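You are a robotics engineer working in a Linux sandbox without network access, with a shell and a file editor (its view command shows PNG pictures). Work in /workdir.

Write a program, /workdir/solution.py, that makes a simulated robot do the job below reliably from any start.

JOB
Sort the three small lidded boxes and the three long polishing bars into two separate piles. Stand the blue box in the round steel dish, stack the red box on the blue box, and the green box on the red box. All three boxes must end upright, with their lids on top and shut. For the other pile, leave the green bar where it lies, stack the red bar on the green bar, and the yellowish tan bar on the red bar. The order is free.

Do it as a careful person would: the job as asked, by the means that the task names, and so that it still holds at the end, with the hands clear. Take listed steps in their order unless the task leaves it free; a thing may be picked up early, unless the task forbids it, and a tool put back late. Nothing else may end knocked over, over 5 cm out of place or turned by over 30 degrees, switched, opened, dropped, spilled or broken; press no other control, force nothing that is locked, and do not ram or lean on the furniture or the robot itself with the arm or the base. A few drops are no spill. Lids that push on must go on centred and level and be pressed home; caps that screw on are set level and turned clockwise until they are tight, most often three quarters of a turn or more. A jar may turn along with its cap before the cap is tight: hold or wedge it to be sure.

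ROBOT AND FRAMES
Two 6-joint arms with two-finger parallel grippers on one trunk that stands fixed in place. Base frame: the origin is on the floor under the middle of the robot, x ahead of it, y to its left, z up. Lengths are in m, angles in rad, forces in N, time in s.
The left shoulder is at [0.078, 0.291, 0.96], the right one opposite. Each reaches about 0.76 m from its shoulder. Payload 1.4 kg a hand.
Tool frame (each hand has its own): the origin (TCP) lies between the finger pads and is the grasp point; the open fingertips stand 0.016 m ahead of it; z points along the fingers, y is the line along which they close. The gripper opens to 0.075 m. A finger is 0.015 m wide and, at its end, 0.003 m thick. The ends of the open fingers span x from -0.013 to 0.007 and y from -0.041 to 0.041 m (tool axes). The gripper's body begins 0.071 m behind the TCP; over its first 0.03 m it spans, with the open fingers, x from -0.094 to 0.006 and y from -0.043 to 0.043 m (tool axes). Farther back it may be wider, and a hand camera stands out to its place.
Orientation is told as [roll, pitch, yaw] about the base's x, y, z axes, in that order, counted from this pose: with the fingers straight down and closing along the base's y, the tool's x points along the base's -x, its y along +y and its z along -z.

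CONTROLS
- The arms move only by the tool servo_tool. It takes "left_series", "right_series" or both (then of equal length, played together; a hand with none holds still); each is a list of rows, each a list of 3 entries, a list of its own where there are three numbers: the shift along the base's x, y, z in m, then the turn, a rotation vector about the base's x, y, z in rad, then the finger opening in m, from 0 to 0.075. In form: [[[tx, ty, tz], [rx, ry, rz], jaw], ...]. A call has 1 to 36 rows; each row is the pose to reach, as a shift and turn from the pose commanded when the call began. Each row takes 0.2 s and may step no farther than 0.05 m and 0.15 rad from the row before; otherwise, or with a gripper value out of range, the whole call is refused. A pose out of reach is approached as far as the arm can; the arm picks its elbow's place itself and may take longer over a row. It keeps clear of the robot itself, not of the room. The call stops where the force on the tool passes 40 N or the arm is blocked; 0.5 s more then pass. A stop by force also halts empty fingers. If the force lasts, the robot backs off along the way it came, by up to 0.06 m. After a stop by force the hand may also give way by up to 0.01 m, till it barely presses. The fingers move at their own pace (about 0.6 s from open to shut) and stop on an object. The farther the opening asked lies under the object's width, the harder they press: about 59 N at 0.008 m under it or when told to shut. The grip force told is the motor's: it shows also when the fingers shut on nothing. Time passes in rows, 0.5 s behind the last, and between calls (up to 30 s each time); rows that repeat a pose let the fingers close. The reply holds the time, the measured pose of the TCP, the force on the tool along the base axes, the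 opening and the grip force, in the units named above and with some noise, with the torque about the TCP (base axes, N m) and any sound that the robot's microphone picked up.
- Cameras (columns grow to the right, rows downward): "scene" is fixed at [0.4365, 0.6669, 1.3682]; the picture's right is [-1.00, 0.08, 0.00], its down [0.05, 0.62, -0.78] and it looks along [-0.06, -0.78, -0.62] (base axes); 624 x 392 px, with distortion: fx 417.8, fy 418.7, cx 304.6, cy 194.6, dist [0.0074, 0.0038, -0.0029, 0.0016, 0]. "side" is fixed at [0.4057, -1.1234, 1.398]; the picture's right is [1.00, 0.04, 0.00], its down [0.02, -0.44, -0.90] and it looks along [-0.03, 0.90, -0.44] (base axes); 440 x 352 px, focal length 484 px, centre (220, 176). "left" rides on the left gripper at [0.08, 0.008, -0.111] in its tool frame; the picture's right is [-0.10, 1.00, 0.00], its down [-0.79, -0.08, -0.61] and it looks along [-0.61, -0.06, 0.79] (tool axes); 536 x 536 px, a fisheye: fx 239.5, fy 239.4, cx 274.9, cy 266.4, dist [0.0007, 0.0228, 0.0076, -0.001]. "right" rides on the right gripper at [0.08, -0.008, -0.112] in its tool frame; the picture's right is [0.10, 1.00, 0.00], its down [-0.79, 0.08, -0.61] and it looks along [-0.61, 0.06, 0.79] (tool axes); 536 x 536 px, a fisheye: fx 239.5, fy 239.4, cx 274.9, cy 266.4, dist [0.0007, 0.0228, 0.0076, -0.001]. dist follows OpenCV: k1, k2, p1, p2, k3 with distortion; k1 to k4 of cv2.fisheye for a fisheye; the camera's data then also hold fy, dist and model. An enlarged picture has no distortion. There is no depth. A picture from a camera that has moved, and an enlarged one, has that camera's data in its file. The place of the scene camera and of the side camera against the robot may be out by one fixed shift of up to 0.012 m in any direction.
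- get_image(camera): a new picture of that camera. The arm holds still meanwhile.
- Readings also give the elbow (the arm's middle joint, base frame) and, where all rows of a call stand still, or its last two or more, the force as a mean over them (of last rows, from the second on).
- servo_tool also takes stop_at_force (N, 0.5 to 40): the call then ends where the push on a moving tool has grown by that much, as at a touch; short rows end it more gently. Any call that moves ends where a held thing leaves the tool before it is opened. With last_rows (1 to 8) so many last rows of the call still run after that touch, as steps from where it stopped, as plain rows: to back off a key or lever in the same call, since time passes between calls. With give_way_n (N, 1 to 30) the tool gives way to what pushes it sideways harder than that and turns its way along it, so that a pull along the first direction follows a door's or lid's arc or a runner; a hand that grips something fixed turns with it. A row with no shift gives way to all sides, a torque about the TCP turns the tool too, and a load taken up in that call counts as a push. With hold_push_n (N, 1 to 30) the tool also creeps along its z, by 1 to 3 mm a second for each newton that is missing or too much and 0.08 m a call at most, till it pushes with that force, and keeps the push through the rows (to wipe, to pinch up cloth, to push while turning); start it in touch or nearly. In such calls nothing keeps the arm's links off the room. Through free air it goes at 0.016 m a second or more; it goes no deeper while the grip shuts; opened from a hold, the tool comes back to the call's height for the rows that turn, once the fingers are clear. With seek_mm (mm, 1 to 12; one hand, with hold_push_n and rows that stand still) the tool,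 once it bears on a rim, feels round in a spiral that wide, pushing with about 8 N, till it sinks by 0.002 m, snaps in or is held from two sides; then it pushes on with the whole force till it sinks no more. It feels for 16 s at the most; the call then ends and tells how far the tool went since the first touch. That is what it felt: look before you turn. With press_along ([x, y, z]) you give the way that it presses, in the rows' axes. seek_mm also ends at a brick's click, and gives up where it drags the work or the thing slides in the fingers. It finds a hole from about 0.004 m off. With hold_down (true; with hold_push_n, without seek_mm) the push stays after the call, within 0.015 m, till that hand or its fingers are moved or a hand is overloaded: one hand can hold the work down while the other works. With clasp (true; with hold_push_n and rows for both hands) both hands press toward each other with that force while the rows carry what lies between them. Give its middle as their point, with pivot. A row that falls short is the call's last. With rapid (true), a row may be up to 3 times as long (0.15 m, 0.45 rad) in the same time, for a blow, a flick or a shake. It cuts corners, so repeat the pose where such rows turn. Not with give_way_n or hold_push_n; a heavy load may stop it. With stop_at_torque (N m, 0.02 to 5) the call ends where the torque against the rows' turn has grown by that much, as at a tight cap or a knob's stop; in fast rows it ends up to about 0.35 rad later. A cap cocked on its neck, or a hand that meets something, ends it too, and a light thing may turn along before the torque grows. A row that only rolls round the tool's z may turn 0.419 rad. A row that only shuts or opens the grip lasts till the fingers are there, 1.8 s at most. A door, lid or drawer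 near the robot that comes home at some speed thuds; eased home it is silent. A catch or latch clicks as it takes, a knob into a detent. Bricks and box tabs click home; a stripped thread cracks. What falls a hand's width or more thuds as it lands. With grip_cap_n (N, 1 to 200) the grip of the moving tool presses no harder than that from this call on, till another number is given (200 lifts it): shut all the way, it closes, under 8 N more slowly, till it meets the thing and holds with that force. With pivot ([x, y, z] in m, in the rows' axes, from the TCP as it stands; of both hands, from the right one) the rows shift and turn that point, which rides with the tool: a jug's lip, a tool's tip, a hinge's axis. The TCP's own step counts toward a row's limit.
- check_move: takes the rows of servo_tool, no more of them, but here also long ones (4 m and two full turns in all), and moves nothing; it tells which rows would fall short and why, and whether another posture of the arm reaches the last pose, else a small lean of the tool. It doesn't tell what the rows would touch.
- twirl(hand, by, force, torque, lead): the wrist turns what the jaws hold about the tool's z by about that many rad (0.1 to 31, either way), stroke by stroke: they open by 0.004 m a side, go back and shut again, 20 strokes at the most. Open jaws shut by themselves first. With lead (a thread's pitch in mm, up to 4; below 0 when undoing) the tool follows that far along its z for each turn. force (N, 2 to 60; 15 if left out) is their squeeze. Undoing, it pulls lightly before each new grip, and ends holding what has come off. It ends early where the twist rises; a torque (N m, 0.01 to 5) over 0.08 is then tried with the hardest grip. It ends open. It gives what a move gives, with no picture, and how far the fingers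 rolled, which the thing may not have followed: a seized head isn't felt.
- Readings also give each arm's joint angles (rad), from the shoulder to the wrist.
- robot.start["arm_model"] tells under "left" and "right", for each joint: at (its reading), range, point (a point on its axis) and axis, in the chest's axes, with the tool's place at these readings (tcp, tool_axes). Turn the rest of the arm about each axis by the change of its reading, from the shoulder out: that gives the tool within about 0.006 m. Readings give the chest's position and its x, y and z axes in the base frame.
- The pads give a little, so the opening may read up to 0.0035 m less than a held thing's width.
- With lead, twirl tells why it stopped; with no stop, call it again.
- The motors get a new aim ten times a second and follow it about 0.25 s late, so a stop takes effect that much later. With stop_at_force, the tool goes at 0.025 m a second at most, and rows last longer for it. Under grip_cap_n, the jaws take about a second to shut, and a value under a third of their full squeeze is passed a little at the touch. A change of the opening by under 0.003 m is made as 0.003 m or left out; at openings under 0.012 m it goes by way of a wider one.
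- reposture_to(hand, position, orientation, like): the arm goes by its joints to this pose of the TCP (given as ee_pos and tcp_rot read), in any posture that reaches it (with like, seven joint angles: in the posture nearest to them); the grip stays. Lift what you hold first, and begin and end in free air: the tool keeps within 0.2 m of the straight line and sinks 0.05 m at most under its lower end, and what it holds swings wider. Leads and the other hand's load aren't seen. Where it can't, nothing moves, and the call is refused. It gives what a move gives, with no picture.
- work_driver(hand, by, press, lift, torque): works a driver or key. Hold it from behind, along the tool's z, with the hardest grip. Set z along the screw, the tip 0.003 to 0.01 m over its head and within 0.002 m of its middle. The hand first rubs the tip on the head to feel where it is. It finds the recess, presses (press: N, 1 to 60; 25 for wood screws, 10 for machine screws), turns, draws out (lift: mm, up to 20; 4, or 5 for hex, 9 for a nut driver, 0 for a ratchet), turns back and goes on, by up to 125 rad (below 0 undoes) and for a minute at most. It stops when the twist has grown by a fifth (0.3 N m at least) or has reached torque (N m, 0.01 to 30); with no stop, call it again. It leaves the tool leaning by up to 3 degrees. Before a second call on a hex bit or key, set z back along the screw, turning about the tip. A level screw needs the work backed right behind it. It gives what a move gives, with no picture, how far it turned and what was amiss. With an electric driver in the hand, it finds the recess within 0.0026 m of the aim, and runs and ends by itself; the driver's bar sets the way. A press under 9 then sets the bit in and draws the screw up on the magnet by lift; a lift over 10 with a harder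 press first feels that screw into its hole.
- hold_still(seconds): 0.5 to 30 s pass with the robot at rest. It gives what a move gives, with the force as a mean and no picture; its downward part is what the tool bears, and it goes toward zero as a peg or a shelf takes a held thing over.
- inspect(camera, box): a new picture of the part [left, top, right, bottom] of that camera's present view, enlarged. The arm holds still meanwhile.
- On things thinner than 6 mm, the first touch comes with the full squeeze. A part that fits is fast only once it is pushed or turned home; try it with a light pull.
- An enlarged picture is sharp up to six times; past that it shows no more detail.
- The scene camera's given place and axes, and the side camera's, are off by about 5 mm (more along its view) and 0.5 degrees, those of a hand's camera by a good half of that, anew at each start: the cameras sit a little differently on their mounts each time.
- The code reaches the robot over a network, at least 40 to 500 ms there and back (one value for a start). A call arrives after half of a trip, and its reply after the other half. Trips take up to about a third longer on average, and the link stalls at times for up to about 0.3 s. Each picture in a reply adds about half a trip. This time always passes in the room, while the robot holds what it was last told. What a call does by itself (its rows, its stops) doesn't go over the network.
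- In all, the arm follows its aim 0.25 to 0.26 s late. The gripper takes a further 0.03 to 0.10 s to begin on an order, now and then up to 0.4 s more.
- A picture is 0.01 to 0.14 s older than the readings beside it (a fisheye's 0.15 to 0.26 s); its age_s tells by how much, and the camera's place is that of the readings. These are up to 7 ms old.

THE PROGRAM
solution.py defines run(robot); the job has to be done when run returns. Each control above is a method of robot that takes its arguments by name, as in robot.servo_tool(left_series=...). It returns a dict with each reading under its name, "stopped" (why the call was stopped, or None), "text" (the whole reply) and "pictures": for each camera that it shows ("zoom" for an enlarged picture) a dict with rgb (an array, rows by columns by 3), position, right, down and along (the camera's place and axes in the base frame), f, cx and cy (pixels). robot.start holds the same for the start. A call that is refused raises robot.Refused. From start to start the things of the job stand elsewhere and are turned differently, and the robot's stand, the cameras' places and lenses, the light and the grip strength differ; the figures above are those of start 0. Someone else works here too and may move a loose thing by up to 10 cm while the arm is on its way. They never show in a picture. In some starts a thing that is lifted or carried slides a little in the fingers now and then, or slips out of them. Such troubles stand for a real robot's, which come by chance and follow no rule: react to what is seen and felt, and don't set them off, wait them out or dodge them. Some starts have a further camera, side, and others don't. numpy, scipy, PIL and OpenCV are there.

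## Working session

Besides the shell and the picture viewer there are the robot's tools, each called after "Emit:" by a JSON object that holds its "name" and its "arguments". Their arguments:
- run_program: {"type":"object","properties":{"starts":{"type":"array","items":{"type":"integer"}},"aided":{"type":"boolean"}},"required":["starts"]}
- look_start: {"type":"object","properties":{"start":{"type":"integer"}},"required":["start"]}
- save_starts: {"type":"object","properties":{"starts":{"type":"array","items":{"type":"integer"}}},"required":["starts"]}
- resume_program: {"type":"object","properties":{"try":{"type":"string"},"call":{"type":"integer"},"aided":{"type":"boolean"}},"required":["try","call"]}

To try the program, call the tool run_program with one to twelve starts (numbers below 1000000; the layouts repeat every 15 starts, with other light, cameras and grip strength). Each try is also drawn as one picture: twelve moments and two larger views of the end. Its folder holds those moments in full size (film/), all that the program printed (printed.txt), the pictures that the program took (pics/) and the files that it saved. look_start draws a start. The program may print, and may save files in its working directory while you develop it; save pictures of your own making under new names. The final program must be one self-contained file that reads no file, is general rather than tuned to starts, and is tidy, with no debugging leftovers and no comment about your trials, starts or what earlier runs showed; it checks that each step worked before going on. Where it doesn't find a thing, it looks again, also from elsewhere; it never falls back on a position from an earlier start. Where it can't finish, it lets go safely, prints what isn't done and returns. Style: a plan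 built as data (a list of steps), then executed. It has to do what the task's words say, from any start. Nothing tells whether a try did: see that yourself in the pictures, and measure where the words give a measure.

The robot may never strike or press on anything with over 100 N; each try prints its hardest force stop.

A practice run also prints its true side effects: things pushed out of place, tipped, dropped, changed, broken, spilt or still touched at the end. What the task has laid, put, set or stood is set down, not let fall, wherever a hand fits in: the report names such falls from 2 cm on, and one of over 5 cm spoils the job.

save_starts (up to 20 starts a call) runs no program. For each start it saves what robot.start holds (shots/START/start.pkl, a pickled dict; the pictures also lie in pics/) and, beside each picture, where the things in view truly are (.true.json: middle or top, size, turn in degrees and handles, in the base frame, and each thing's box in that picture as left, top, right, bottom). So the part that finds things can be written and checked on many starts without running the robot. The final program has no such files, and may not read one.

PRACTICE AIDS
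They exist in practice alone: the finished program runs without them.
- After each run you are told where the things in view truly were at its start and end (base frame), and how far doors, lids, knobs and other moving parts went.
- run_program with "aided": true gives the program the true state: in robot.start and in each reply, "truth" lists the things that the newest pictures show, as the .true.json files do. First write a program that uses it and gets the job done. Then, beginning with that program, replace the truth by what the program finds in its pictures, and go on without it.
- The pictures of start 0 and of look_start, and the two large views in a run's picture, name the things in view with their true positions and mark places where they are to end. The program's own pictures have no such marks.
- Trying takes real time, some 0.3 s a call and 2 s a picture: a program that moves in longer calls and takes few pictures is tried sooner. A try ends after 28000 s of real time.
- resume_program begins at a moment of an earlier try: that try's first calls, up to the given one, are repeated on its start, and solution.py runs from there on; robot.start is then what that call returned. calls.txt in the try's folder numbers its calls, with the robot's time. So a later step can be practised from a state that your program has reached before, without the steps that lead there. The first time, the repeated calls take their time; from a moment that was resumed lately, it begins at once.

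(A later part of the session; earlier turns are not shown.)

```bash
cd /workdir; cat src/b_kin.py
```

```text
# ---------------------------------------------------------------- the arm and the hand

FINGERS_DOWN = np.diag([-1.0, 1.0, -1.0])


class Kinematics:
    """Closed-form joint angles of one arm, from the model that the robot gives of it."""

    def __init__(self, model, chest):
        points, axes = np.array(model["point"]) + chest, np.array(model["axis"])
        tool = np.array(model["tool_axes"]).T
        self.foot = points[0]
        self.limits = np.delete(model["range"], 2, 0)
        wrist = points[6] + axes[6] * ((points[5] - points[6]) @ axes[6])
        self.wrist_in_tool = tool.T @ (wrist - np.array(model["tcp"]) - chest)
        radial = np.cross(axes[1], UP)
        shoulder, elbow, knuckle, centre = ((p - self.foot) @ radial + 1j * p[2] for p in (*points[[1, 3, 4]], wrist))
        self.shoulder, self.upper, self.fore = shoulder, abs(elbow - shoulder), abs(knuckle - elbow)
        self.signs = np.sign([axes[0][2], 1, 1, 1, axes[5] @ radial, axes[6] @ tool[:, 2]])
        self.wrist_link = self.signs[4] * (knuckle - centre) / (axes[5] @ radial + 1j * axes[5][2])
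        at_start = self._angles(pose(np.array(model["tcp"]) + chest, tool)[None])[0][0]
        self.rest, self.rest_tool = np.delete(model["at"], 2), pose(np.array(model["tcp"]) + chest, tool)
        self.hinges = list(zip(np.delete(points, 2, 0), unit(np.delete(axes, 2, 0))))
        self.zero = self.rest - self.signs * at_start

    def tool_at(self, joints):
        result = np.eye(4)
        for (point, axis), angle in zip(self.hinges, joints - self.rest):
            rotation = turn(axis * angle)
            result = result @ pose(point - rotation @ point, rotation)
        return result @ self.rest_tool

    def _angles(self, poses):
        x_tool, z_tool = poses[:, :3, 0], poses[:, :3, 2]
        wrist = poses[:, :3, 3] + poses[:, :3, :3] @ self.wrist_in_tool
        plan = (wrist[:, 0] - self.foot[0]) + 1j * (wrist[:, 1] - self.foot[1])
        radial = unit(np.c_[plan.real, plan.imag, np.zeros(len(plan))])
        across = np.cross(UP, radial)
        axis = unit(np.cross(z_tool, across))
        heading = np.sum(axis * radial, 1) + 1j * axis[:, 2]
        span = np.abs(plan) + 1j * wrist[:, 2] + self.wrist_link * heading - self.shoulder
        length = np.abs(span)
        rise = np.arccos(np.clip((length ** 2 + self.upper ** 2 - self.fore ** 2) / (2 * length * self.upper), -1, 1))
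        upper = np.angle(span) + rise
        fore = np.angle(span - self.upper * np.exp(1j * upper))
        roll = np.arctan2(np.sum(np.cross(x_tool, axis) * z_tool, 1), -np.sum(x_tool * axis, 1))
        sway = np.arcsin(np.clip(np.sum(z_tool * across, 1), -1, 1))
        angles = np.c_[np.angle(plan), -upper, upper - fore, fore - np.angle(heading), sway, roll]
        return angles, self.upper + self.fore - length

    def joints(self, poses):
        angles, spare = self._angles(poses)
        return self.zero + self.signs * angles, spare

    def margin(self, poses):
        """How far each pose is from the joints' ends and from full stretch, in rad; below 0 is out of reach."""
        joints, spare = self.joints(poses)
        return np.minimum(np.minimum(joints - self.limits[:, 0], self.limits[:, 1] - joints).min(1), 8 * spare)


def lattice(lower, upper, spacing=0.009):
    """Points that fill the solid between two rectangles, each given as (x0, x1, y0, y1, z)."""
    points = []
    for t in np.linspace(0, 1, int(abs(upper[4] - lower[4]) / spacing) + 2):
        x0, x1, y0, y1, z = np.array(lower) * (1 - t) + np.array(upper) * t
        xs, ys = (np.linspace(a, b, int(abs(b - a) / spacing) + 2) for a, b in ((x0, x1), (y0, y1)))
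        points += [(x, y, z) for x in xs for y in ys]
    return np.array(points)


FINGER_TIP = lattice((-0.009, 0.007, 0, 0.0035, 0.016), (-0.047, 0.007, 0, 0.012, -0.029))
FINGER_ROOT = lattice((-0.047, 0.007, 0, 0.012, -0.029), (-0.094, 0.007, 0, 0.029, -0.062), 0.015)
HAND_BODY = lattice((-0.094, 0.007, -0.05, 0.05, -0.062), (-0.094, 0.007, -0.05, 0.05, -0.09), 0.02)
HAND_WRIST = lattice((-0.088, -0.013, -0.03, 0.03, -0.09), (-0.088, -0.013, -0.03, 0.03, -0.2), 0.03)
HAND_CAMERA = np.r_[lattice((0.07, 0.103, -0.021, 0.021, -0.102), (0.07, 0.103, -0.021, 0.021, -0.137), 0.018),
                    lattice((-0.013, 0.07, -0.011, 0.011, -0.112), (-0.013, 0.07, -0.011, 0.011, -0.126), 0.025)]


def fingers(part, opening):
    return [(part + [0, opening / 2, 0]) * [1, side, 1] for side in (-1, 1)]


def hand_parts(opening):
    return [*fingers(FINGER_TIP, opening), *fingers(FINGER_ROOT, opening), HAND_BODY, HAND_WRIST]


def raised(matrix, height):
    return pose(height * UP) @ matrix


def difference(a, b):
    """The shift and the turn that lead from pose a to pose b."""
    return b[:3, 3] - a[:3, 3], turn_of(b[:3, :3] @ a[:3, :3].T)


def line(a, b, count):
    shift, twist = difference(a, b)
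    return np.array([pose(a[:3, 3] + t * shift, turn(t * twist) @ a[:3, :3]) for t in np.linspace(0, 1, count)])


def wrapped(angle):
    return (angle + np.pi) % (2 * np.pi) - np.pi


class Arm:
    """One arm: where its hand truly is, how it is moved, and what its camera sees."""

    FRICTION = np.array([3.0, 12.0, 6.5, 4.0, 5.0, 4.0]) * 1e-3    # rad by which each joint trails its command

    def __init__(self, robot, name):
        self.robot, self.name, self.reading = robot, name, robot.start
        self.kinematics = Kinematics(robot.start["arm_model"][name], np.array(robot.start["chest position"]))
        self.lean, self.sag = np.eye(3), 0.0      # what the pictures add to the read turn and height
        self.lag = np.zeros(6)
        self.opening = 0.075
        picture = robot.start["pictures"][name]
        self.whole = View(picture)
        self.camera = np.linalg.inv(self.tool) @ pose(self.whole.origin, self.whole.axes.T)
        self.cast = colour_cast(picture)

    @property
    def tool(self):
        read = Rotation.from_euler("xyz", self.reading[self.name + "_tcp_rot"]).as_matrix() @ FINGERS_DOWN
        return pose(np.array(self.reading[self.name + "_ee_pos"]) + self.sag * UP, read @ self.lean)

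    @property
    def width(self):
        return self.reading[self.name + "_gripper_width"]

    @property
    def touching(self):
        """Whether something pushes the hand up harder than the joints' friction can feign."""
        return self.reading[self.name + "_contact_force"][2] > 11

    def as_read(self, poses):
        return raised(poses, -self.sag) @ pose(rotation=self.lean.T)

    def margin(self, poses):
        return self.kinematics.margin(self.as_read(np.asarray(poses)))

    def within_reach(self, goal):
        """The goal, or a pose near it that the arm reaches: drawn in, pushed out or leant along the arm."""
        radial = unit((goal[:3, 3] - self.kinematics.foot) * [1, 1, 0])
        changes = sorted(itertools.product(np.arange(-20, 7) * 0.01, np.arange(-4, 9) * 0.1), key=lambda c: abs(c[0]) + 0.15 * abs(c[1]))
        poses = np.array([pose(goal[:3, 3] + shift * radial, turn(lean * np.cross(radial, UP)) @ goal[:3, :3]) for shift, lean in changes])
        return poses[np.minimum(self.margin(poses), 0.02).argmax()]

    def arc(self, start, end, count):
        """A path that swings round the shoulder and keeps the hand's tilt."""
        ends = []
        for matrix in (start, end):
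            radial = complex(*(matrix[:2, 3] - self.kinematics.foot[:2]))
            heading = np.arctan2(-matrix[0, 1], matrix[1, 1])
            tilt = turn_of(turn(-heading * UP) @ matrix[:3, :3] @ FINGERS_DOWN)
            ends.append(np.r_[abs(radial), np.angle(radial), matrix[2, 3], wrapped(heading - np.angle(radial)), tilt])
        return np.array([pose([*(self.kinematics.foot[:2] + r * np.array([np.cos(a), np.sin(a)])), z],
                              turn((a + heading) * UP) @ turn(tilt) @ FINGERS_DOWN)
                         for r, a, z, heading, *tilt in np.linspace(*ends, count)])

    def follow(self, path, speed, **options):
        """Moves along a dense path at so many m a row. Returns why it stopped early, or None."""
        path = np.r_[self.tool[None], path]
        steps = [max(np.linalg.norm(shift), np.linalg.norm(twist) / 4) for shift, twist in map(difference, path, path[1:])]
        run = np.r_[0, np.cumsum(steps) + 1e-9 * np.arange(len(steps))]
        count = int(np.ceil(1.4 * run[-1] / speed)) + 1
        t = np.linspace(0, 1, count + 1)
        joints = self.kinematics.joints(self.as_read(path))[0]
        wanted = np.array([np.interp((0.2 * t + 0.8 * t * t * (3 - 2 * t)) * run[-1], run, q) for q in joints.T]).T
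        for first in range(1, len(wanted), 24):
            stopped = self._send(wanted[first:first + 24], options)
            if stopped:
                return stopped
        return None

    def _send(self, wanted, options):
        start = at = self._joints()
        lag, poses = self.lag * (not self.touching), [self.kinematics.tool_at(start + self.lag)]
        for q in wanted:
            lag = np.clip(lag + 8 * (q - at), np.minimum(-self.FRICTION, lag), np.maximum(self.FRICTION, lag))
            command, at = self.kinematics.tool_at(q + lag), q
            shift, twist = map(np.linalg.norm, difference(poses[-1], command))
            poses += list(line(poses[-1], command, int(max(shift / 0.045, twist / 0.14)) + 2)[1:])
        poses = poses[:36]
        stopped = self._call([[*map(list, difference(poses[0], p)), self.opening] for p in poses[1:] + poses[-1:]], **options)
        reached = self._joints()
        commanded = self.kinematics.joints(poses[-1][None])[0][0]
        self.lag = np.zeros(6) if stopped else np.clip(commanded - reached, -0.06, 0.06)
        self.lag += 0.3 * (np.abs(reached - start) > 0.03) * (np.sign(reached - start) * self.FRICTION - self.lag)
        return stopped

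    def _joints(self):
        return self.kinematics.joints(self.as_read(self.tool[None]))[0][0]

    def _call(self, rows, **options):
        self.reading = self.robot.servo_tool(**{self.name + "_series": rows}, **options)
        dev_call(self, rows)  #DEV
        return self.reading["stopped"]

    def move(self, goal, speed=0.008, **options):
        return self.follow(line(self.tool, goal, 8)[1:], speed, **options)

    def settle(self, goal, speed=0.008, tolerance=0.0015):
        for _ in range(3):
            stopped = self.move(goal, speed)
            shift, twist = difference(self.tool, goal)
            if stopped or self.touching or (np.linalg.norm(shift) < tolerance and np.linalg.norm(twist) < 0.015):
                break
        return stopped

    def set_opening(self, opening):
        self.opening = float(np.clip(opening, 0, 0.075))
        self._call([[[0, 0, 0], [0, 0, 0], self.opening]] * 3)

    def true_up(self, seen, level):
        """Corrects the hand's tilt and height by a thing that was seen at this pose, but stands upright at this level."""
        tool = self.tool
        tilt = turn(np.cross(seen[:3, 2], UP))
        rotation = tilt @ seen[:3, :3]
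        place = tool[:3, 3] + tilt @ (seen[:3, 3] - tool[:3, 3])
        self.lean = self.lean @ turn(turn_of(tool[:3, :3].T @ tilt @ tool[:3, :3]))
        self.sag += level - place[2]
        return pose([*place[:2], level], turn(np.arctan2(rotation[1, 0], rotation[0, 0]) * UP))

    def posed(self, view):
        """The view as taken from where the hand is now held to be."""
        camera = self.tool @ self.camera
        view.origin, view.axes = camera[:3, 3], camera[:3, :3].T
        return view

    def look(self, at=None):
        """The whole picture, or an enlarged one of these points."""
        if at is None:
            picture = self.robot.get_image(camera=self.name)["pictures"][self.name]
        else:
            picture = self.robot.inspect(camera=self.name, box=self.posed(self.whole).frame(at))["pictures"]["zoom"]
        return self.posed(View(picture, self.cast))

    def find_camera(self):
        """Corrects the camera's place on the hand by where its fingertips show against a light ground."""
        tips = np.array([[0.007, side * (self.width / 2 + 0.0002), 0.0098] for side in (-1, 1)])
        ys, zs = np.meshgrid(np.arange(-0.014, 0.014, 0.0002), np.arange(-0.018, 0.03, 0.0002))
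        patches = tips[:, None, None] + np.stack([0 * ys, ys, zs], -1)
        view = self.look(apply(self.tool, patches.reshape(-1, 3)[::97]))
        seen = []
        for patch in patches:
            light = np.nan_to_num(view.sample(view.rgb[..., 1], apply(self.tool, patch)), nan=255)
            dark = cv2.morphologyEx(np.uint8(light < np.percentile(light, [2, 80]).mean()), cv2.MORPH_OPEN, np.ones((5, 5), np.uint8))
            labels = cv2.connectedComponents(dark)[1]
            finger = labels == np.bincount(labels[0], dark[0]).argmax()
            row = np.flatnonzero(finger.any(1))[-1] - 10       # 2 mm behind its end
            if not 0.002 < np.ptp(patch[row, finger[row], 1]) < 0.0055:
                dev_log("camera not found", self.name)  #DEV
                return False
            seen.append(patch[row, finger[row]].mean(0))
        scale = np.linalg.norm(tips[1] - tips[0]) / np.linalg.norm(seen[1] - seen[0])
        dev_log("camera", self.name, np.round(np.array(seen) * 1000, 1).tolist(), ((tips.mean(0) - scale * (np.mean(seen, 0) - self.camera[:3, 3]) - self.camera[:3, 3]) * 1000).round(1))  #DEV
        self.camera[:3, 3] = tips.mean(0) - scale * (np.mean(seen, 0) - self.camera[:3, 3])
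        return True

    def hide_in(self, view, behind=None):
        """Masks the hand in its own picture, but not a finger that these points lie in front of."""
        reach = np.array([1.0, 1.0])
        if behind is not None:
            across = apply(np.linalg.inv(self.tool), behind)[:, 1]
            reach = np.array([-across.min(), across.max()])
        parts = [HAND_BODY, HAND_WRIST]
        for part in (FINGER_TIP, FINGER_ROOT):
            parts += [finger for finger, out in zip(fingers(part, self.width), reach) if out > self.width / 2 + 0.004]
        for part in parts:
            view.hide(apply(self.tool, part), 0.003)
```

```bash
cd /workdir; cat src/c_plan.py
```

```text
# ---------------------------------------------------------------- the things, and how to take and set them

@dataclass(eq=False)
class Shape:
    half: np.ndarray       # half of its size along its own x, y and z; the fingers close along y
    cloud: np.ndarray      # points whose outline is the thing's outline
    period: float          # the turn after which the outline is the same again
    seat: float            # the height over its foot at which it bears another thing


BOX = Shape(np.array([0.027, 0.027, 0.021]), rounded_block((0.027, 0.027, 0.02), 0.006) - 0.001 * UP, np.pi / 2, 0.037)
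BAR = Shape(np.array([0.055, 0.015, 0.012]), rounded_block((0.055, 0.015, 0.012), 0.002), np.pi, 0.024)
DISH = Shape(np.array([0.075, 0.075, 0.021]), circle(0.0745, 0.021), 0.1, 0.014)
SHELF = pose((0.0, 0.0, 0.7)), np.array([0.165, 0.44, 0.167])     # the robot's own mounting plate


@dataclass(eq=False)
class Thing:
    name: str
    colour: str
    shape: Shape
    pose: np.ndarray = None
    on: "Thing" = None     # what it stands on, None for the bench
    clasp: float = 0.0     # above 0 where a box's clasp and hinge were seen on its x sides, below 0 on its y sides
    centred: bool = False      # whether it was seen to stand on the middle of that
    measured: bool = False     # whether its pose comes from a close look
    mistaken: list = field(default_factory=list)       # where something else was taken for it

    @property
    def lowest(self):
        return self if self.on is None else self.on.lowest

    @property
    def foot(self):
        return BENCH_Z if self.on is None else self.on.foot + self.on.shape.seat

    @property
    def level(self):
        return self.foot + self.shape.half[2]

    @property
    def yaw(self):
        return np.arctan2(self.pose[1, 0], self.pose[0, 0])

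    @property
    def cloud(self):
        return apply(self.pose, self.shape.cloud)

    def put(self, place):
        """Takes a new pose, in that one of its like-looking turns which is nearest to the old."""
        turned = np.arctan2(place[1, 0], place[0, 0]) - self.yaw
        period = self.shape.period
        turned = 0.0 if self.shape is DISH else (turned + period / 2) % period - period / 2
        self.pose = pose([*place[:2, 3], self.level], turn((self.yaw + turned) * UP))

    def distance(self, points):
        if self.shape is not DISH:
            return block_distance(points, self.pose, self.shape.half + [0.002, 0.002, 0])
        x, y, z = np.moveaxis(points - self.pose[:3, 3], -1, 0)
        wall = np.clip(z, -0.021, 0.021)
        return np.hypot(np.hypot(x, y) - (0.068 + wall / 3), z - wall) - 0.002


def block_distance(points, place, half):
    beyond = np.abs(apply(np.linalg.inv(place), points)) - half
    return np.linalg.norm(np.maximum(beyond, 0), axis=-1) + np.minimum(beyond.max(-1), 0)


def clearance(poses, points, obstacles):
    """For each pose of the hand, the least distance of these points on it from the things and the robot's plate."""
    placed = np.einsum("nij,pj->npi", poses[:, :3, :3], points) + poses[:, None, :3, 3]
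    gaps = [thing.distance(placed) for thing in obstacles] + [block_distance(placed, *SHELF)]
    return np.min(gaps, axis=(0, 2))


def room(poses, opening, obstacles):
    """Like clearance, for the whole hand; all but the fingertips has to keep farther off."""
    tips = np.concatenate(fingers(FINGER_TIP, opening))
    rest = np.concatenate([*hand_parts(opening)[2:], HAND_CAMERA])
    lowest = (poses[:, 2, :3] @ rest.T).min(1) + poses[:, 2, 3] - BENCH_Z
    return np.minimum(clearance(poses, tips, obstacles), 0.5 * np.minimum(clearance(poses, rest, obstacles), lowest - 0.01))


def headroom(poses, points, obstacles):
    """The least height of these points on the hand over anything that they come near."""
    placed = (np.einsum("nij,pj->npi", poses[:, :3, :3], points) + poses[:, None, :3, 3]).reshape(-1, 3)
    gaps = [placed[:, 2] - BENCH_Z, block_distance(placed, *SHELF)]
    for thing in obstacles:
        near = thing.distance(placed * [1, 1, 0] + (thing.level + thing.shape.half[2]) * UP) < 0.045
        gaps.append(placed[near, 2] - thing.level - thing.shape.half[2])
    return np.concatenate(gaps).min()


TIP_GAP = 0.004        # the fingertips end this far above the foot of what they hold
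LOOKOUT = 0.085        # the hand looks at its work from this much higher


@dataclass
class Grasp:
    arm: Arm
    hold: np.ndarray       # the tool's pose in the thing's frame
    opening: float
    cost: float


def holds(thing):
    """Every way to hold a thing by two opposite sides: (tool pose in its frame, opening, cost)."""
    for quarter in range(0, 4, 1 if thing.shape is BOX else 2):
        on_clasp = thing.shape is BOX and (thing.clasp > 0 if quarter % 2 else thing.clasp < 0)
        for pitch in np.radians([-15, 0, 10, 20, 25, 30, 35, 40]):
            rotation = turn(quarter * np.pi / 2 * UP) @ turn([0, -pitch, 0]) @ FINGERS_DOWN
            height = TIP_GAP - thing.shape.half[2] - (FINGER_TIP @ rotation[2]).min()
            place = -0.006 * rotation[:, 2] * [1, 1, 0] + height * UP
            for play, cost in ((0.016, 0.0), (0.010, 1.2)):
                opening = min(2 * thing.shape.half[1] + play + 0.005 * on_clasp, 0.075)
                yield pose(place, rotation), opening, cost + 1.5 * on_clasp + 0.3 * abs(pitch)


def goals(thing, support):
    """Every way to stand a thing on the middle of its support: its poses, and what each costs for being askew."""
    angles = np.radians(np.arange(0, 360, 15))
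    place = [*support.pose[:2, 3], support.foot + support.shape.seat + thing.shape.half[2]]
    period = support.shape.period
    askew = np.abs((angles + period / 2) % period - period / 2) * (support.shape is not DISH)
    return np.array([pose(place, turn((support.yaw + angle) * UP)) for angle in angles]), askew + 0.4 * (askew > 0.01)


def station_cost(arm, poses, opening, obstacles):
    """What it costs to work at each of these tool poses: infinite out of reach or without room."""
    margin = np.minimum(arm.margin(poses), arm.margin(raised(poses, LOOKOUT - 0.02)))
    cost = np.full(len(poses), np.inf)
    reached = margin > 0.02
    if reached.any():
        gap = room(poses[reached], opening, obstacles)
        cost[reached] = np.where(gap > 0.001, 3 * ramp(-gap, -0.014, 0) ** 2 + 2 * ramp(-margin[reached], -0.3, 0) ** 2, np.inf)
    return cost


def best_goal(arm, hold, opening, thing, support, things):
    """The cheapest pose to set a thing down in with this hold on it, and its cost."""
    places, askew = goals(thing, support)
    others = [other for other in things if other not in (thing, support) or other.shape is DISH]
    cost = askew + station_cost(arm, places @ hold, opening - 0.004, others)
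    return places[cost.argmin()], cost.min()


def grasps(arms, thing, support, things):
    """The holds with which an arm can both take the thing and set it on its support, the best first."""
    found = []
    for arm, (hold, opening, cost) in itertools.product(arms, holds(thing)):
        others = [other for other in things if other is not thing and (other is not thing.on or other.shape is DISH)]
        cost += station_cost(arm, (thing.pose @ hold)[None], opening, others)[0]
        if np.isfinite(cost):
            cost += best_goal(arm, hold, opening, thing, support, things)[1]
        if np.isfinite(cost):
            found.append(Grasp(arm, hold, opening, cost))
    return sorted(found, key=lambda grasp: grasp.cost)
```

```bash
cd /workdir; cat src/d_job.py
```

```text
# ---------------------------------------------------------------- finding things in pictures

WORK_AREA = (0.18, 0.74, -0.54, 0.52)      # least and greatest x and y of the bench within reach


def edge_map(thing):
    return "bright" if thing.shape is DISH else thing.colour


def around(place, reach):
    x, y = place[:2, 3]
    return x - reach, x + reach, y - reach, y + reach


def apart(a, b):
    """The distance between two poses, seen from above."""
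    return np.linalg.norm(a[:2, 3] - b[:2, 3])


def candidates(view, thing, area):
    """Where the picture shows a thing like this one standing at its level: (score, fitted pose, level pose), best first."""
    shape = thing.shape
    rotations = [turn(a * UP) for a in np.arange(0, shape.period, 0.2)]
    found = []
    for _, guess in search(view, thing.colour, shape.cloud, rotations, thing.level, area, 0.008 if shape is DISH else 0.005)[:5]:
        seen = fit(view, edge_map(thing), shape.cloud, guess, [0.01, 0.01, 0.005, 0.03, 0.03, 0.2])
        filled = match(view, view.likeness(thing.colour), *(p[None] for p in probes(view, apply(seen.pose, shape.cloud))))[0]
        filled = ramp(filled, 0.05, 0.4) if shape is DISH else filled
        found.append((filled * seen.quality * ramp(seen.share, 0.1, 0.4), seen.pose, guess))
    return sorted(found, key=lambda item: -item[0])


def clasp_evidence(view, box):
    """Above 0 if the box's brass shows on its x sides or is missing on its y sides, below 0 the other way round."""
    patch = np.stack(np.meshgrid(0.028, np.linspace(-0.005, 0.005, 9), np.linspace(-0.008, 0.01, 37)), -1)[:, 0]
    evidence = 0.0
    for quarter in range(4):
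        side = box.pose @ pose(rotation=turn(quarter * np.pi / 2 * UP))
        facing = unit(view.origin - apply(side, patch[4, 18])) @ side[:3, 0]
        brass = view.sample(view.likeness("brass"), apply(side, patch))
        if facing > 0.15 and np.isfinite(brass).all():
            evidence += (-1) ** quarter * (3.0 if brass.mean() > 0.05 else -facing)
    return evidence


# ---------------------------------------------------------------- the job

THINGS = [("dish", "steel", DISH), ("blue box", "blue", BOX), ("red box", "red", BOX), ("green box", "green", BOX),
          ("green bar", "green", BAR), ("red bar", "red", BAR), ("tan bar", "yellow", BAR)]

PLAN = [
    {"stack": "red bar", "on": "green bar"},
    {"stack": "tan bar", "on": "red bar"},
    {"stack": "blue box", "on": "dish"},
    {"stack": "red box", "on": "blue box"},
    {"stack": "green box", "on": "red box"},
]

TRIES = 6              # for each step
GRIP = 0.007           # the fingers are told to close this much farther than a thing is wide


class Trouble(Exception):
    """A step did not go as planned."""


@dataclass
class Load:
    thing: Thing
    hold: np.ndarray       # the tool's pose in the thing's frame
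    first_hold: np.ndarray
    taken_at: np.ndarray   # the tool's pose when it gripped
    taken_from: Thing


class Job:
    def __init__(self, robot):
        self.robot = robot
        self.arms = [Arm(robot, "left"), Arm(robot, "right")]
        self.arm = None        # the one that is at work; the other is parked
        self.load = None
        self.things = {name: Thing(name, colour, shape) for name, colour, shape in THINGS}

    @property
    def standing(self):
        return [t for t in self.things.values() if t.pose is not None and not (self.load and t is self.load.thing)]

    def bears(self, thing):
        return any(other.on is thing for other in self.standing)

    def place(self, thing, seen):
        """Takes a new pose for a thing, and shifts the rest of its pile along."""
        shift = (seen - thing.pose)[:2, 3]
        for other in self.standing:
            if other is not thing and other.lowest is thing.lowest:
                other.pose = pose([*shift, 0]) @ other.pose
        thing.put(seen)

    def forget(self, thing):
        for other in self.things.values():
            if other.on is thing:
                self.forget(other)
        thing.pose, thing.on, thing.clasp, thing.measured = None, None, 0.0, False

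    # ---- seeing

    def overviews(self):
        """Pictures of the bench: from the fixed cameras with the arms parked, then from the hands at several places."""
        self.use(None)
        corners = np.array(list(itertools.product(WORK_AREA[:2], WORK_AREA[2:], (BENCH_Z, BENCH_Z + 0.05))))
        for camera in ("scene", "side"):
            whole = self.robot.start["pictures"].get(camera)
            if whole is not None:
                picture = self.robot.inspect(camera=camera, box=View(whole).frame(corners, 0))["pictures"]["zoom"]
                yield View(picture, colour_cast(whole))
        for y in (0.3, 0.1, -0.1, -0.3):
            self.look_down_on(pose((0.5, y, BENCH_Z + 0.12)))
            yield self.whole_view()

    def survey(self):
        """Finds roughly where the things stand that are not known."""
        for view in self.overviews():
            for thing in self.things.values():
                if thing.pose is None:
                    taken = thing.mistaken + [t.pose for t in self.standing if t.colour == thing.colour]
                    found = [c for c in candidates(view, thing, WORK_AREA) if all(apart(c[2], p) > 0.04 for p in taken)]
                    dev_log("survey", thing.name, [(round(f[0], 2), f[1][:2, 3].round(3)) for f in found[:3]])  #DEV
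                    if found and found[0][0] > 0.2:
                        thing.pose = found[0][2]
            if len(self.standing) == len(self.things):
                break

    def load_cloud(self):
        return apply(self.arm.tool @ np.linalg.inv(self.load.hold), self.load.thing.shape.cloud)

    def whole_view(self):
        view = self.arm.look()
        self.arm.hide_in(view)
        if self.load:
            view.hide(self.load_cloud())
        return view

    def locate(self, thing):
        """Searches the hand's whole picture for the thing, measures it, and brings its neighbours up to date."""
        view = self.whole_view()
        found = candidates(view, thing, around(thing.pose, 0.16))
        dev_log("locate", thing.name, [(round(f[0], 2), f[1][:2, 3].round(3)) for f in found[:3]])  #DEV
        guesses = [seen for score, seen, _ in found[:2] if score > 0.2] + [thing.pose]
        if not any(self.measure(thing, guess) for guess in guesses):
            return False
        self.arm.posed(view)
        for other in self.standing:
            if other is not thing and not self.bears(other) and apart(other.pose, thing.pose) < 0.2:
                found = candidates(view, other, around(other.pose, 0.06 if other.measured else 0.08))
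                dev_log("  neighbour", other.name, [(round(f[0], 2), f[1][:2, 3].round(3)) for f in found[:2]])  #DEV
                if found and found[0][0] > 0.45:
                    self.place(other, found[0][1])
        return True

    def measure(self, thing, guess, slack=(0.01, 0.01, 0.01, 0.06, 0.06, 0.15), least_share=0.25):
        """Fits a standing thing to an enlarged picture, and corrects the hand's pose by it."""
        arm, cloud = self.arm, apply(guess, thing.shape.cloud)
        view = arm.look(np.r_[cloud, self.load_cloud()] if self.load else cloud)
        if self.load:
            self.watch_load(view)
            view.hide(self.load_cloud())
        arm.hide_in(view, cloud)
        seen = fit(view, edge_map(thing), thing.shape.cloud, guess, slack)
        if (seen.quality < (0.5 if thing.shape is DISH else 0.65) or seen.share < least_share or seen.pose[2, 2] < np.cos(0.17)
                or abs(arm.sag + thing.level - seen.pose[2, 3]) > 0.022):
            dev_log("measure failed", thing.name, seen.quality, seen.share, seen.pose[2, 2], seen.pose[2, 3] - thing.level)  #DEV
            return False
        self.place(thing, arm.true_up(seen.pose, thing.level))
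        thing.measured = True
        if thing.shape is BOX:
            thing.clasp += clasp_evidence(arm.posed(view), thing)
        dev_measure(arm, thing, seen.quality, seen.share)  #DEV
        return True

    def watch_load(self, view=None):
        """Checks by the fingers and by a picture that the load is still held well, and notes how."""
        arm, load, thing = self.arm, self.load, self.load.thing
        if not self.gripping():
            raise Trouble(f"the {thing.name} is not between the fingers")
        view = view or arm.look(self.load_cloud())
        guess = arm.tool @ np.linalg.inv(load.hold)
        seen = fit(view, thing.colour, thing.shape.cloud, guess, [0.005, 0.005, 0.005, 0.1, 0.1, 0.1])
        lengthwise = seen.outward @ view.axes[1]
        ends = min(seen.good[lengthwise > 0.7].mean(), seen.good[lengthwise < -0.7].mean())
        dev_hold(self, arm, guess, seen.pose, seen.quality, ends)  #DEV
        hold = np.linalg.inv(seen.pose) @ arm.tool
        shift, twist = difference(load.first_hold, hold)
        if seen.quality < 0.55 or (thing.shape is BOX and ends < 0.4) or np.hypot(shift[0], shift[2]) > 0.011 or np.linalg.norm(twist) > 0.25:
            raise Trouble(f"the {thing.name} slid in the fingers")
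        load.hold = hold

    def gripping(self):
        return -0.0045 < self.arm.width - 2 * self.load.thing.shape.half[1] < 0.01

    # ---- moving

    def go(self, goal, speed=0.008, tolerance=0.0015):
        """Moves straight to a pose."""
        self.checked(self.arm.settle(goal, speed, tolerance))

    def checked(self, stopped):
        if stopped:
            raise Trouble(f"the arm was stopped: {stopped}")

    def travel(self, goal, watch=True):
        """Goes up as little as will do, over to the goal and down to it, looking at the load on the way."""
        arm = self.arm
        start, points = arm.tool, np.concatenate([*hand_parts(arm.opening), HAND_CAMERA])
        if self.load:
            hanging = self.load_cloud()[::5] - (0.012 if watch else 0.035) * UP
            points = np.r_[points, apply(np.linalg.inv(start), hanging)]
        best = (-np.inf, None)
        for height in np.arange(min(start[2, 3], goal[2, 3]), 1.08, 0.01):
            path = arm.arc(*(raised(end, max(height - end[2, 3], 0)) for end in (start, goal)), 25)
            merit = min(headroom(path, points, self.standing) - 0.02, 0) + 0.1 * min(arm.margin(path[1:-1]).min(), 0)
            if merit > best[0]:
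                best = (merit, path)
            if merit >= 0:
                break
        path = best[1]
        dev_log("travel", arm.name, goal[:3, 3].round(3), "merit %.3f cruise %.3f" % (best[0], path[12][2, 3]))  #DEV
        watch = watch and self.load
        legs = np.array_split(path[1:], int(apart(start, goal) / 0.09) + 1 if watch else 1)
        if path[0][2, 3] > start[2, 3] + 0.005:
            legs.insert(0, line(start, path[0], 8)[1:])
        for leg in legs:
            self.checked(arm.follow(leg, 0.018 if self.load else 0.025))
            if watch and leg is not legs[-1]:
                self.watch_load()
        self.go(goal, 0.012, 0.006)

    def use(self, wanted):
        """Parks all arms but this one."""
        for self.arm in self.arms:
            outward = np.sign(self.arm.kinematics.foot[1]) * UP
            place = pose([*(self.arm.kinematics.foot + turn(1.3 * outward) @ [0.27, 0, 0])[:2], 0.97], turn(1.9 * outward) @ FINGERS_DOWN)
            if self.arm is not wanted and apart(self.arm.tool, place) > 0.03:
                self.travel(place)
        self.arm = wanted

    def look_down_on(self, place):
        """Brings the nearer hand over a place."""
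        self.use(min(self.arms, key=lambda arm: apart(pose(arm.kinematics.foot), place) - 0.05 * (arm is self.arm)))
        radial = place[:3, 3] - self.arm.kinematics.foot
        rotation = turn(np.arctan2(radial[1], radial[0]) * UP) @ turn([0, -0.35, 0]) @ FINGERS_DOWN
        self.travel(self.arm.within_reach(pose(place[:3, 3] + 0.1 * UP, rotation)))

    def visit(self, thing):
        self.look_down_on(thing.pose)
        if not self.locate(thing):
            self.missed(thing)

    def missed(self, thing):
        if not thing.measured:
            thing.mistaken.append(thing.pose)
        below = thing.on
        self.forget(thing)
        if below:
            below.measured = False
        raise Trouble(f"the {thing.name} is not where it was taken to be")

    # ---- taking and setting down

    def choose(self, thing, support):
        options = grasps(self.arms, thing, support, self.standing)
        if not options:
            raise Trouble(f"no hand can take the {thing.name} to the {support.name}")

        def effort(grasp):
            twist = difference(grasp.arm.tool, thing.pose @ grasp.hold)[1]
            return grasp.cost + (0.1 * np.linalg.norm(twist) if grasp.arm is self.arm else 0.4)
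        return min(options, key=effort)

    def close_in(self, thing, goal, slack):
        """Moves to a pose that depends on where the thing is, and looks again until the two agree."""
        for _ in range(3):
            self.go(goal())
            touched = self.arm.touching
            if touched:
                self.checked(self.arm.move(raised(self.arm.tool, 0.002)))
            if not self.measure(thing, thing.pose, slack, 0.05):
                raise Trouble(f"lost sight of the {thing.name}")
            shift, twist = difference(self.arm.tool, goal())
            dev_log("  off", (shift * 1000).round(1), np.degrees(twist).round(1))  #DEV
            if touched or (np.linalg.norm(shift) < 0.003 and np.linalg.norm(twist) < 0.06):
                break
        if np.linalg.norm(shift) > 0.009:
            raise Trouble(f"the hand does not come to rest at the {thing.name}")

    def take(self, thing, support):
        grasp = self.choose(thing, support)
        for _ in range(4):
            self.use(grasp.arm)
            self.arm.opening = grasp.opening
            self.travel(self.arm.within_reach(raised(thing.pose @ grasp.hold, LOOKOUT)))
            if not self.locate(thing):
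                self.missed(thing)
            grasp = self.choose(thing, support)
            shift, twist = difference(self.arm.tool, raised(thing.pose @ grasp.hold, LOOKOUT))
            dev_log("grasp", grasp.arm.name, "pitch %.0f cost %.2f clasp %.2f" % (np.degrees(np.arccos(-grasp.hold[2, 2])), grasp.cost, thing.clasp), shift.round(3), twist.round(2))  #DEV
            if grasp.arm is self.arm and np.linalg.norm(shift) < 0.05 and np.linalg.norm(twist) < 0.5:
                break
        else:
            raise Trouble(f"found no steady way to take the {thing.name}")
        arm, hover = self.arm, 2 * thing.shape.half[2] + 0.007
        arm.opening = grasp.opening
        self.go(raised(thing.pose @ grasp.hold, hover + 0.02), 0.015, 0.02)
        for height in (hover, 0.0):
            self.close_in(thing, lambda: raised(thing.pose @ grasp.hold, height), (0.005, 0.005, 0.005, 0.02, 0.02, 0.05))
        hold = np.linalg.inv(thing.pose) @ arm.tool
        self.load, thing.on = Load(thing, hold, hold, arm.tool, thing.on), None
        thing.centred = False
        arm.set_opening(2 * thing.shape.half[1] - GRIP)
        self.go(raised(arm.tool, 0.02), 0.006, 0.02)
        self.watch_load()

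    def set_down(self, support):
        arm, load, thing = self.arm, self.load, self.load.thing
        opening = 2 * thing.shape.half[1] + 0.012
        rim = max(2 * support.shape.half[2] - support.shape.seat, 0)
        for _ in range(3):
            place, cost = best_goal(arm, load.hold, opening, thing, support, self.standing)
            if not np.isfinite(cost):
                raise Trouble(f"the {thing.name} cannot be set on the {support.name} as it is held")
            relative, before = np.linalg.inv(support.pose) @ place, support.pose
            lookout = raised(place @ load.hold, rim + 0.038)
            if thing.shape is BAR:
                lookout = pose(0.045 * lookout[:3, 1] * np.sign((arm.tool - lookout)[:3, 3] @ lookout[:3, 1])) @ lookout
            self.travel(arm.within_reach(lookout))
            if not self.locate(support):
                self.missed(support)
            if apart(before, support.pose) < 0.015 and abs(wrapped(difference(before, support.pose)[1][2])) < 0.15:
                break

        def goal(height):
            return raised(support.pose @ relative @ load.hold, height)
        self.go(goal(rim + 0.03), 0.012, 0.02)
        self.close_in(support, lambda: goal(rim + 0.012), (0.003, 0.003, 0.001, 0.005, 0.005, 0.02))
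        self.lower(goal(0))
        middle = support.pose
        thing.pose, thing.on = middle @ relative, support
        self.let_go(opening)
        if not (self.measure(thing, thing.pose) or self.locate(thing)):
            self.missed(thing)
        offset = apply(np.linalg.inv(middle), thing.pose[:3, 3])[:2]
        thing.centred = np.all(np.abs(offset) < np.minimum(0.45 * support.shape.half[:2], 0.016))
        dev_log("placed", thing.name, (offset * 1000).round(1))  #DEV

    def lower(self, end):
        """Goes down to a pose and on, until what the hand holds bears on something."""
        aim = raised(end, -0.004)
        for _ in range(6):
            self.checked(self.arm.move(aim, 0.004))
            dev_touch(self, self.arm, end, (aim - end)[2, 3])  #DEV
            if self.arm.tool[2, 3] > aim[2, 3] + 0.002:
                return
            aim = raised(self.arm.tool, -0.004)
        raise Trouble(f"the {self.load.thing.name} found nothing to stand on")

    def let_go(self, opening):
        self.arm.set_opening(opening)
        self.load = None
        self.go(raised(self.arm.tool, 0.045), 0.008, 0.02)
        self.go(self.arm.within_reach(raised(self.arm.tool, 0.02)), 0.012, 0.02)

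    def put_back(self):
        """Sets the load down where it was taken from, however it hangs in the fingers."""
        load, thing = self.load, self.load.thing
        if apart(self.arm.tool, load.taken_at) > 0.01:
            self.travel(self.arm.within_reach(raised(load.taken_at, 0.06)), watch=False)
            self.go(raised(load.taken_at, 0.05), 0.008, 0.003)
        self.checked(self.arm.move(raised(load.taken_at, 0.002), 0.004))
        thing.on = load.taken_from
        self.let_go(0.075)

    def recover(self):
        """Frees the hand after a step went wrong."""
        if self.load and self.gripping():
            try:
                self.put_back()
            except Trouble as trouble:
                print(f"While putting it back, {trouble}.")
        if self.load:
            lost, self.load = self.load.thing, None
            self.arm.set_opening(0.075)
            self.forget(lost)
            for thing in self.standing:
                thing.measured = False

    # ---- the steps

    def stack(self, thing, support):
        if thing.pose is None or support.pose is None:
            self.survey()
        for one in (thing, support):
            if one.pose is None:
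                one.mistaken.clear()
                raise Trouble(f"the {one.name} is nowhere to be seen")
        if not support.measured:
            self.visit(support)
        if not thing.measured and not grasps(self.arms, thing, support, self.standing):
            self.visit(thing)
        self.take(thing, support)
        self.set_down(support)


def run(robot):
    dev_start(robot)  #DEV
    job = Job(robot)
    steps = [(job.things[step["stack"]], job.things[step["on"]]) for step in PLAN]
    tries = dict.fromkeys(steps, 0)
    job.use(None)
    for arm in job.arms:
        arm.find_camera()

    def open_steps():
        return [(thing, support) for thing, support in steps if not (thing.on is support and thing.centred)]

    while True:
        unplaced = [thing for thing, _ in open_steps()]
        due = [step for step in open_steps() if step[1] not in unplaced and tries[step] < TRIES]
        if not due:
            break
        step = min(due, key=tries.get)
        tries[step] += 1
        try:
            job.stack(*step)
        except Trouble as trouble:
            print(f"Stacking the {step[0].name}: {trouble}.")
            dev_log("TROUBLE", trouble)  #DEV
            job.recover()
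    job.use(None)
    for thing, support in open_steps():
        print(f"Not done: the {thing.name} is not on the {support.name}.")
    dev_end()  #DEV
```

```bash
cd /workdir; cat src/z_dev.py; cat dev/build.py; cat dev/sub.py; cat dev/lg.sh; cat dev/fits.py; ls dev; ls runs | tail -30
```

```text
# ---- development only
import pickle, time
DEV = dict(n=0, fits=[], truth={}, clock=0, quiet=True, lines=[])

def dev_truth(th):
    T = {}
    for t in th or []:
        n = t['name']
        if n.endswith('bar'):
            T[('green' if 'green' in n else 'red' if 'red' in n else 'tan') + ' bar'] = (np.array(t['centre']), t['yaw'] + 90, t['tilt'])
        elif n == 'steel parts dish': T['dish'] = (np.array(t['centre']), 0, t['tilt'])
        elif n.endswith('box lid'):
            bs = [b for b in th if b['name'] == 'ring box']
            if not bs: continue
            b = min(bs, key=lambda b: np.linalg.norm(np.array(b['centre']) + [0, 0, .021] - t['centre']))
            if np.linalg.norm(np.array(b['centre']) - t['centre']) > 0.05: continue
            T[n.split()[0] + ' box'] = ((np.array(t['centre']) * 22 + np.array(b['centre']) * 20) / 42, b['yaw'], b['tilt'], t.get('now'))
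    return T

def dev_start(robot):
    DEV['robot'] = robot
    DEV['t0'] = time.time()
    for name in ('get_image', 'inspect'):
        def wrap(f):
            def g(**kw):
                r = f(**kw)
                DEV['truth'] = dev_truth(r.get('truth'))
                DEV['n'] += 1
                return r
            return g
        setattr(robot, name, wrap(getattr(robot, name)))

def dev_log(*a):
    line = '[%.0f #%d] ' % (DEV['clock'], DEV['n']) + ' '.join(str(x) for x in a).replace('array', '').replace('np.float64', '').replace('np.float32', '')
    DEV['lines'].append(line)
    with open('log.txt', 'a') as f: f.write(line + '\n')

def dev_call(arm, rows):
    r = arm.reading
    DEV['clock'] = r.get('clock', 0)
    with open('moves.txt', 'a') as f:
        f.write('%.1f %s rows %d last %s pos %s F %s w %.4f gf %.0f lag %s %s\n' % (DEV['clock'], arm.name, len(rows), (np.array(rows[-1][0]) * 1000).round(1), r[arm.name + '_ee_pos'], r[arm.name + '_contact_force'], arm.width, r[arm.name + '_gripper_force'], (arm.lag * 1000).round(), r['stopped'] or ''))
    DEV.setdefault('calls', []).append(dict(arm=arm.name, clock=DEV['clock'], rows=rows, lag=arm.lag.copy(), q=r[arm.name + '_joint angles'], mine=arm._joints(), pos=r[arm.name + '_ee_pos'], rot=r[arm.name + '_tcp_rot'], F=r[arm.name + '_contact_force'], text=r['text'][:300]))
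    extra = [l for l in r['text'].splitlines() if any(k in l.lower() for k in ('sound', 'thud', 'click', 'short', 'stopped', 'left the'))]
    if extra or r['stopped']: dev_log('  !', r['stopped'], extra)

def dev_fit(view, colour, cloud, guess, slack, now, points, outward, error, good, seen, rest):
    if view.picture.get('dist') is not None or 'robot' not in DEV: return
    im = np.ascontiguousarray(view.picture['rgb']).copy()
    im[view.hidden > 0] = im[view.hidden > 0] // 2 + np.array([40, 0, 40], np.uint8)
    for p, q, g, s in zip(view.project(points), view.project(points + error[:, None] * outward), good, seen):
        cv2.circle(im, tuple(int(v) for v in p.round()), 1, (255, 255, 255), -1)
        if s: cv2.circle(im, tuple(int(v) for v in q.round()), 2, (0, 255, 0) if g else (255, 0, 255), 1)
    name = 'fit_%03d_%d_%s' % (DEV['n'], len(DEV['fits']), colour)
    cv2.imwrite(name + '.jpg', im[..., ::-1], [cv2.IMWRITE_JPEG_QUALITY, 80])
    pic = {k: v for k, v in view.picture.items() if k != 'rgb'}
    DEV['fits'].append(dict(name=name, n=DEV['n'], pic=pic, origin=view.origin, axes=view.axes, cast=view.cast, hidden=cv2.imencode('.png', view.hidden)[1], colour=colour, cloud=cloud, guess=guess, slack=slack, now=now, truth=DEV['truth']))

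def dev_measure(arm, thing, quality, share):
    t = DEV['truth'].get(thing.name)
    err = '' if t is None else 'err %s yaw %.1f' % (((thing.pose[:3, 3] - t[0]) * 1000).round(1), (np.degrees(thing.yaw) - t[1] + 45) % 90 - 45)
    dev_log('measure', thing.name, thing.pose[:2, 3].round(4), 'yaw %.0f q %.2f share %.2f lean' % (np.degrees(thing.yaw), quality, share), np.degrees(turn_of(arm.lean)).round(1), 'sag %.1f' % (arm.sag * 1000), err)

def dev_hold(job, arm, guess, seen, quality, share):
    shift, twist = difference(guess, seen)
    t = DEV['truth'].get(job.load.thing.name)
    R = arm.tool[:3, :3]
    err = '' if t is None else 'err %s tilt %.1f true %s' % (((seen[:3, 3] - t[0]) * 1000).round(1), np.degrees(np.arccos(min(abs(seen[2, 2]), 1))), t[2:])
    dev_log('hold', job.load.thing.name, 'q %.2f ends %.2f change(tool)' % (quality, share), (R.T @ shift * 1000).round(1), np.degrees(R.T @ twist).round(1), 'y %.1f' % (apply(np.linalg.inv(arm.tool), seen[:3, 3])[1] * 1000), err)

def dev_touch(job, arm, end, depth):
    if DEV['truth']: DEV['robot'].get_image(camera=arm.name)
    t = DEV['truth'].get(job.load.thing.name)
    dev_log('  touch', depth * 1000, ((arm.tool - end)[:3, 3] * 1000).round(1), arm.reading[arm.name + '_contact_force'], '' if t is None else (t[0].round(4), t[2]))

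def dev_end():
    pickle.dump(DEV['calls'], open('calls.pkl', 'wb'))
    pickle.dump(DEV['fits'], open('fits.pkl', 'wb'))
    DEV['robot'].inspect(camera='scene', box=[120, 90, 400, 330])
    print('clock', DEV['clock'], 'pictures', DEV['n'], 'real', round(time.time() - DEV['t0']))
import sys,glob,re
def build(dev=True):
    txt=''.join(open(f).read() for f in sorted(glob.glob('/workdir/src/[a-y]_*.py')))
    if dev:
        txt+=''.join(open(f).read() for f in sorted(glob.glob('/workdir/src/z_*.py')))
    else:
        txt=''.join(l for l in txt.splitlines(True) if '#DEV' not in l)
    return txt
if __name__=='__main__':
    open('/workdir/solution.py','w').write(build(len(sys.argv)<2))
def sub(f,a,b,n=1):
    f={'V':'src/a_vision.py','K':'src/b_kin.py','P':'src/c_plan.py','J':'src/d_job.py','Z':'src/z_dev.py'}.get(f,f)
    t=open(f).read(); assert t.count(a)>=1,(f,a); assert n==0 or t.count(a)==n,(f,a,t.count(a)); open(f,'w').write(t.replace(a,b))
#!/bin/bash
# lg.sh run [before] [pattern] [max]
grep -v "neighbour" runs/$1/log.txt | grep -B${2:-6} -m${4:-4} "${3:-TROUBLE}" | cut -c1-175
import sys,time,types,pickle,glob; sys.path[:0]=['dev','src']
from common import *
from build import build
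from PIL import Image
exec(build())
def views(run):
    F=pickle.load(open(run+'/fits.pkl','rb'))
    pics=sorted(f for f in glob.glob(run+'/pics/*.png') if not f.split('/')[-1].startswith('000'))
    for f in F:
        pic=dict(f['pic']); pic['rgb']=np.array(Image.open(pics[f['n']-1]).convert('RGB'))
        v=View(pic,f['cast']); v.origin,v.axes=f['origin'],f['axes']; v.hidden=cv2.imdecode(f['hidden'],0)
        yield f,v
build.py
colstat.py
common.py
evalsearch.py
fits.py
fric.py
fric2.py
kin.py
lg.sh
maps.py
mont.py
sol_013.py
src_v1
sub.py
summ.py
t1.py
t85.py
t_calls.py
t_clasp.py
t_ends.py
t_k.py
t_kin.py
t_marg.py
t_plan.py
t_plate.py
t_shape.py
t_survey.py
t_tips.py
tips.py
013_start14
013_start15
013_start16
013_start17
013_start18
013_start19
013_start2
013_start22
013_start5
013_start6
013_start9
014_start0
014_start13
014_start22
014_start6
015_start10
015_start11
015_start13
015_start23
015_start24
015_start25
015_start26
015_start27
015_start28
015_start29
015_start4
015_start6
016_start23
017_start23
017_start27
```

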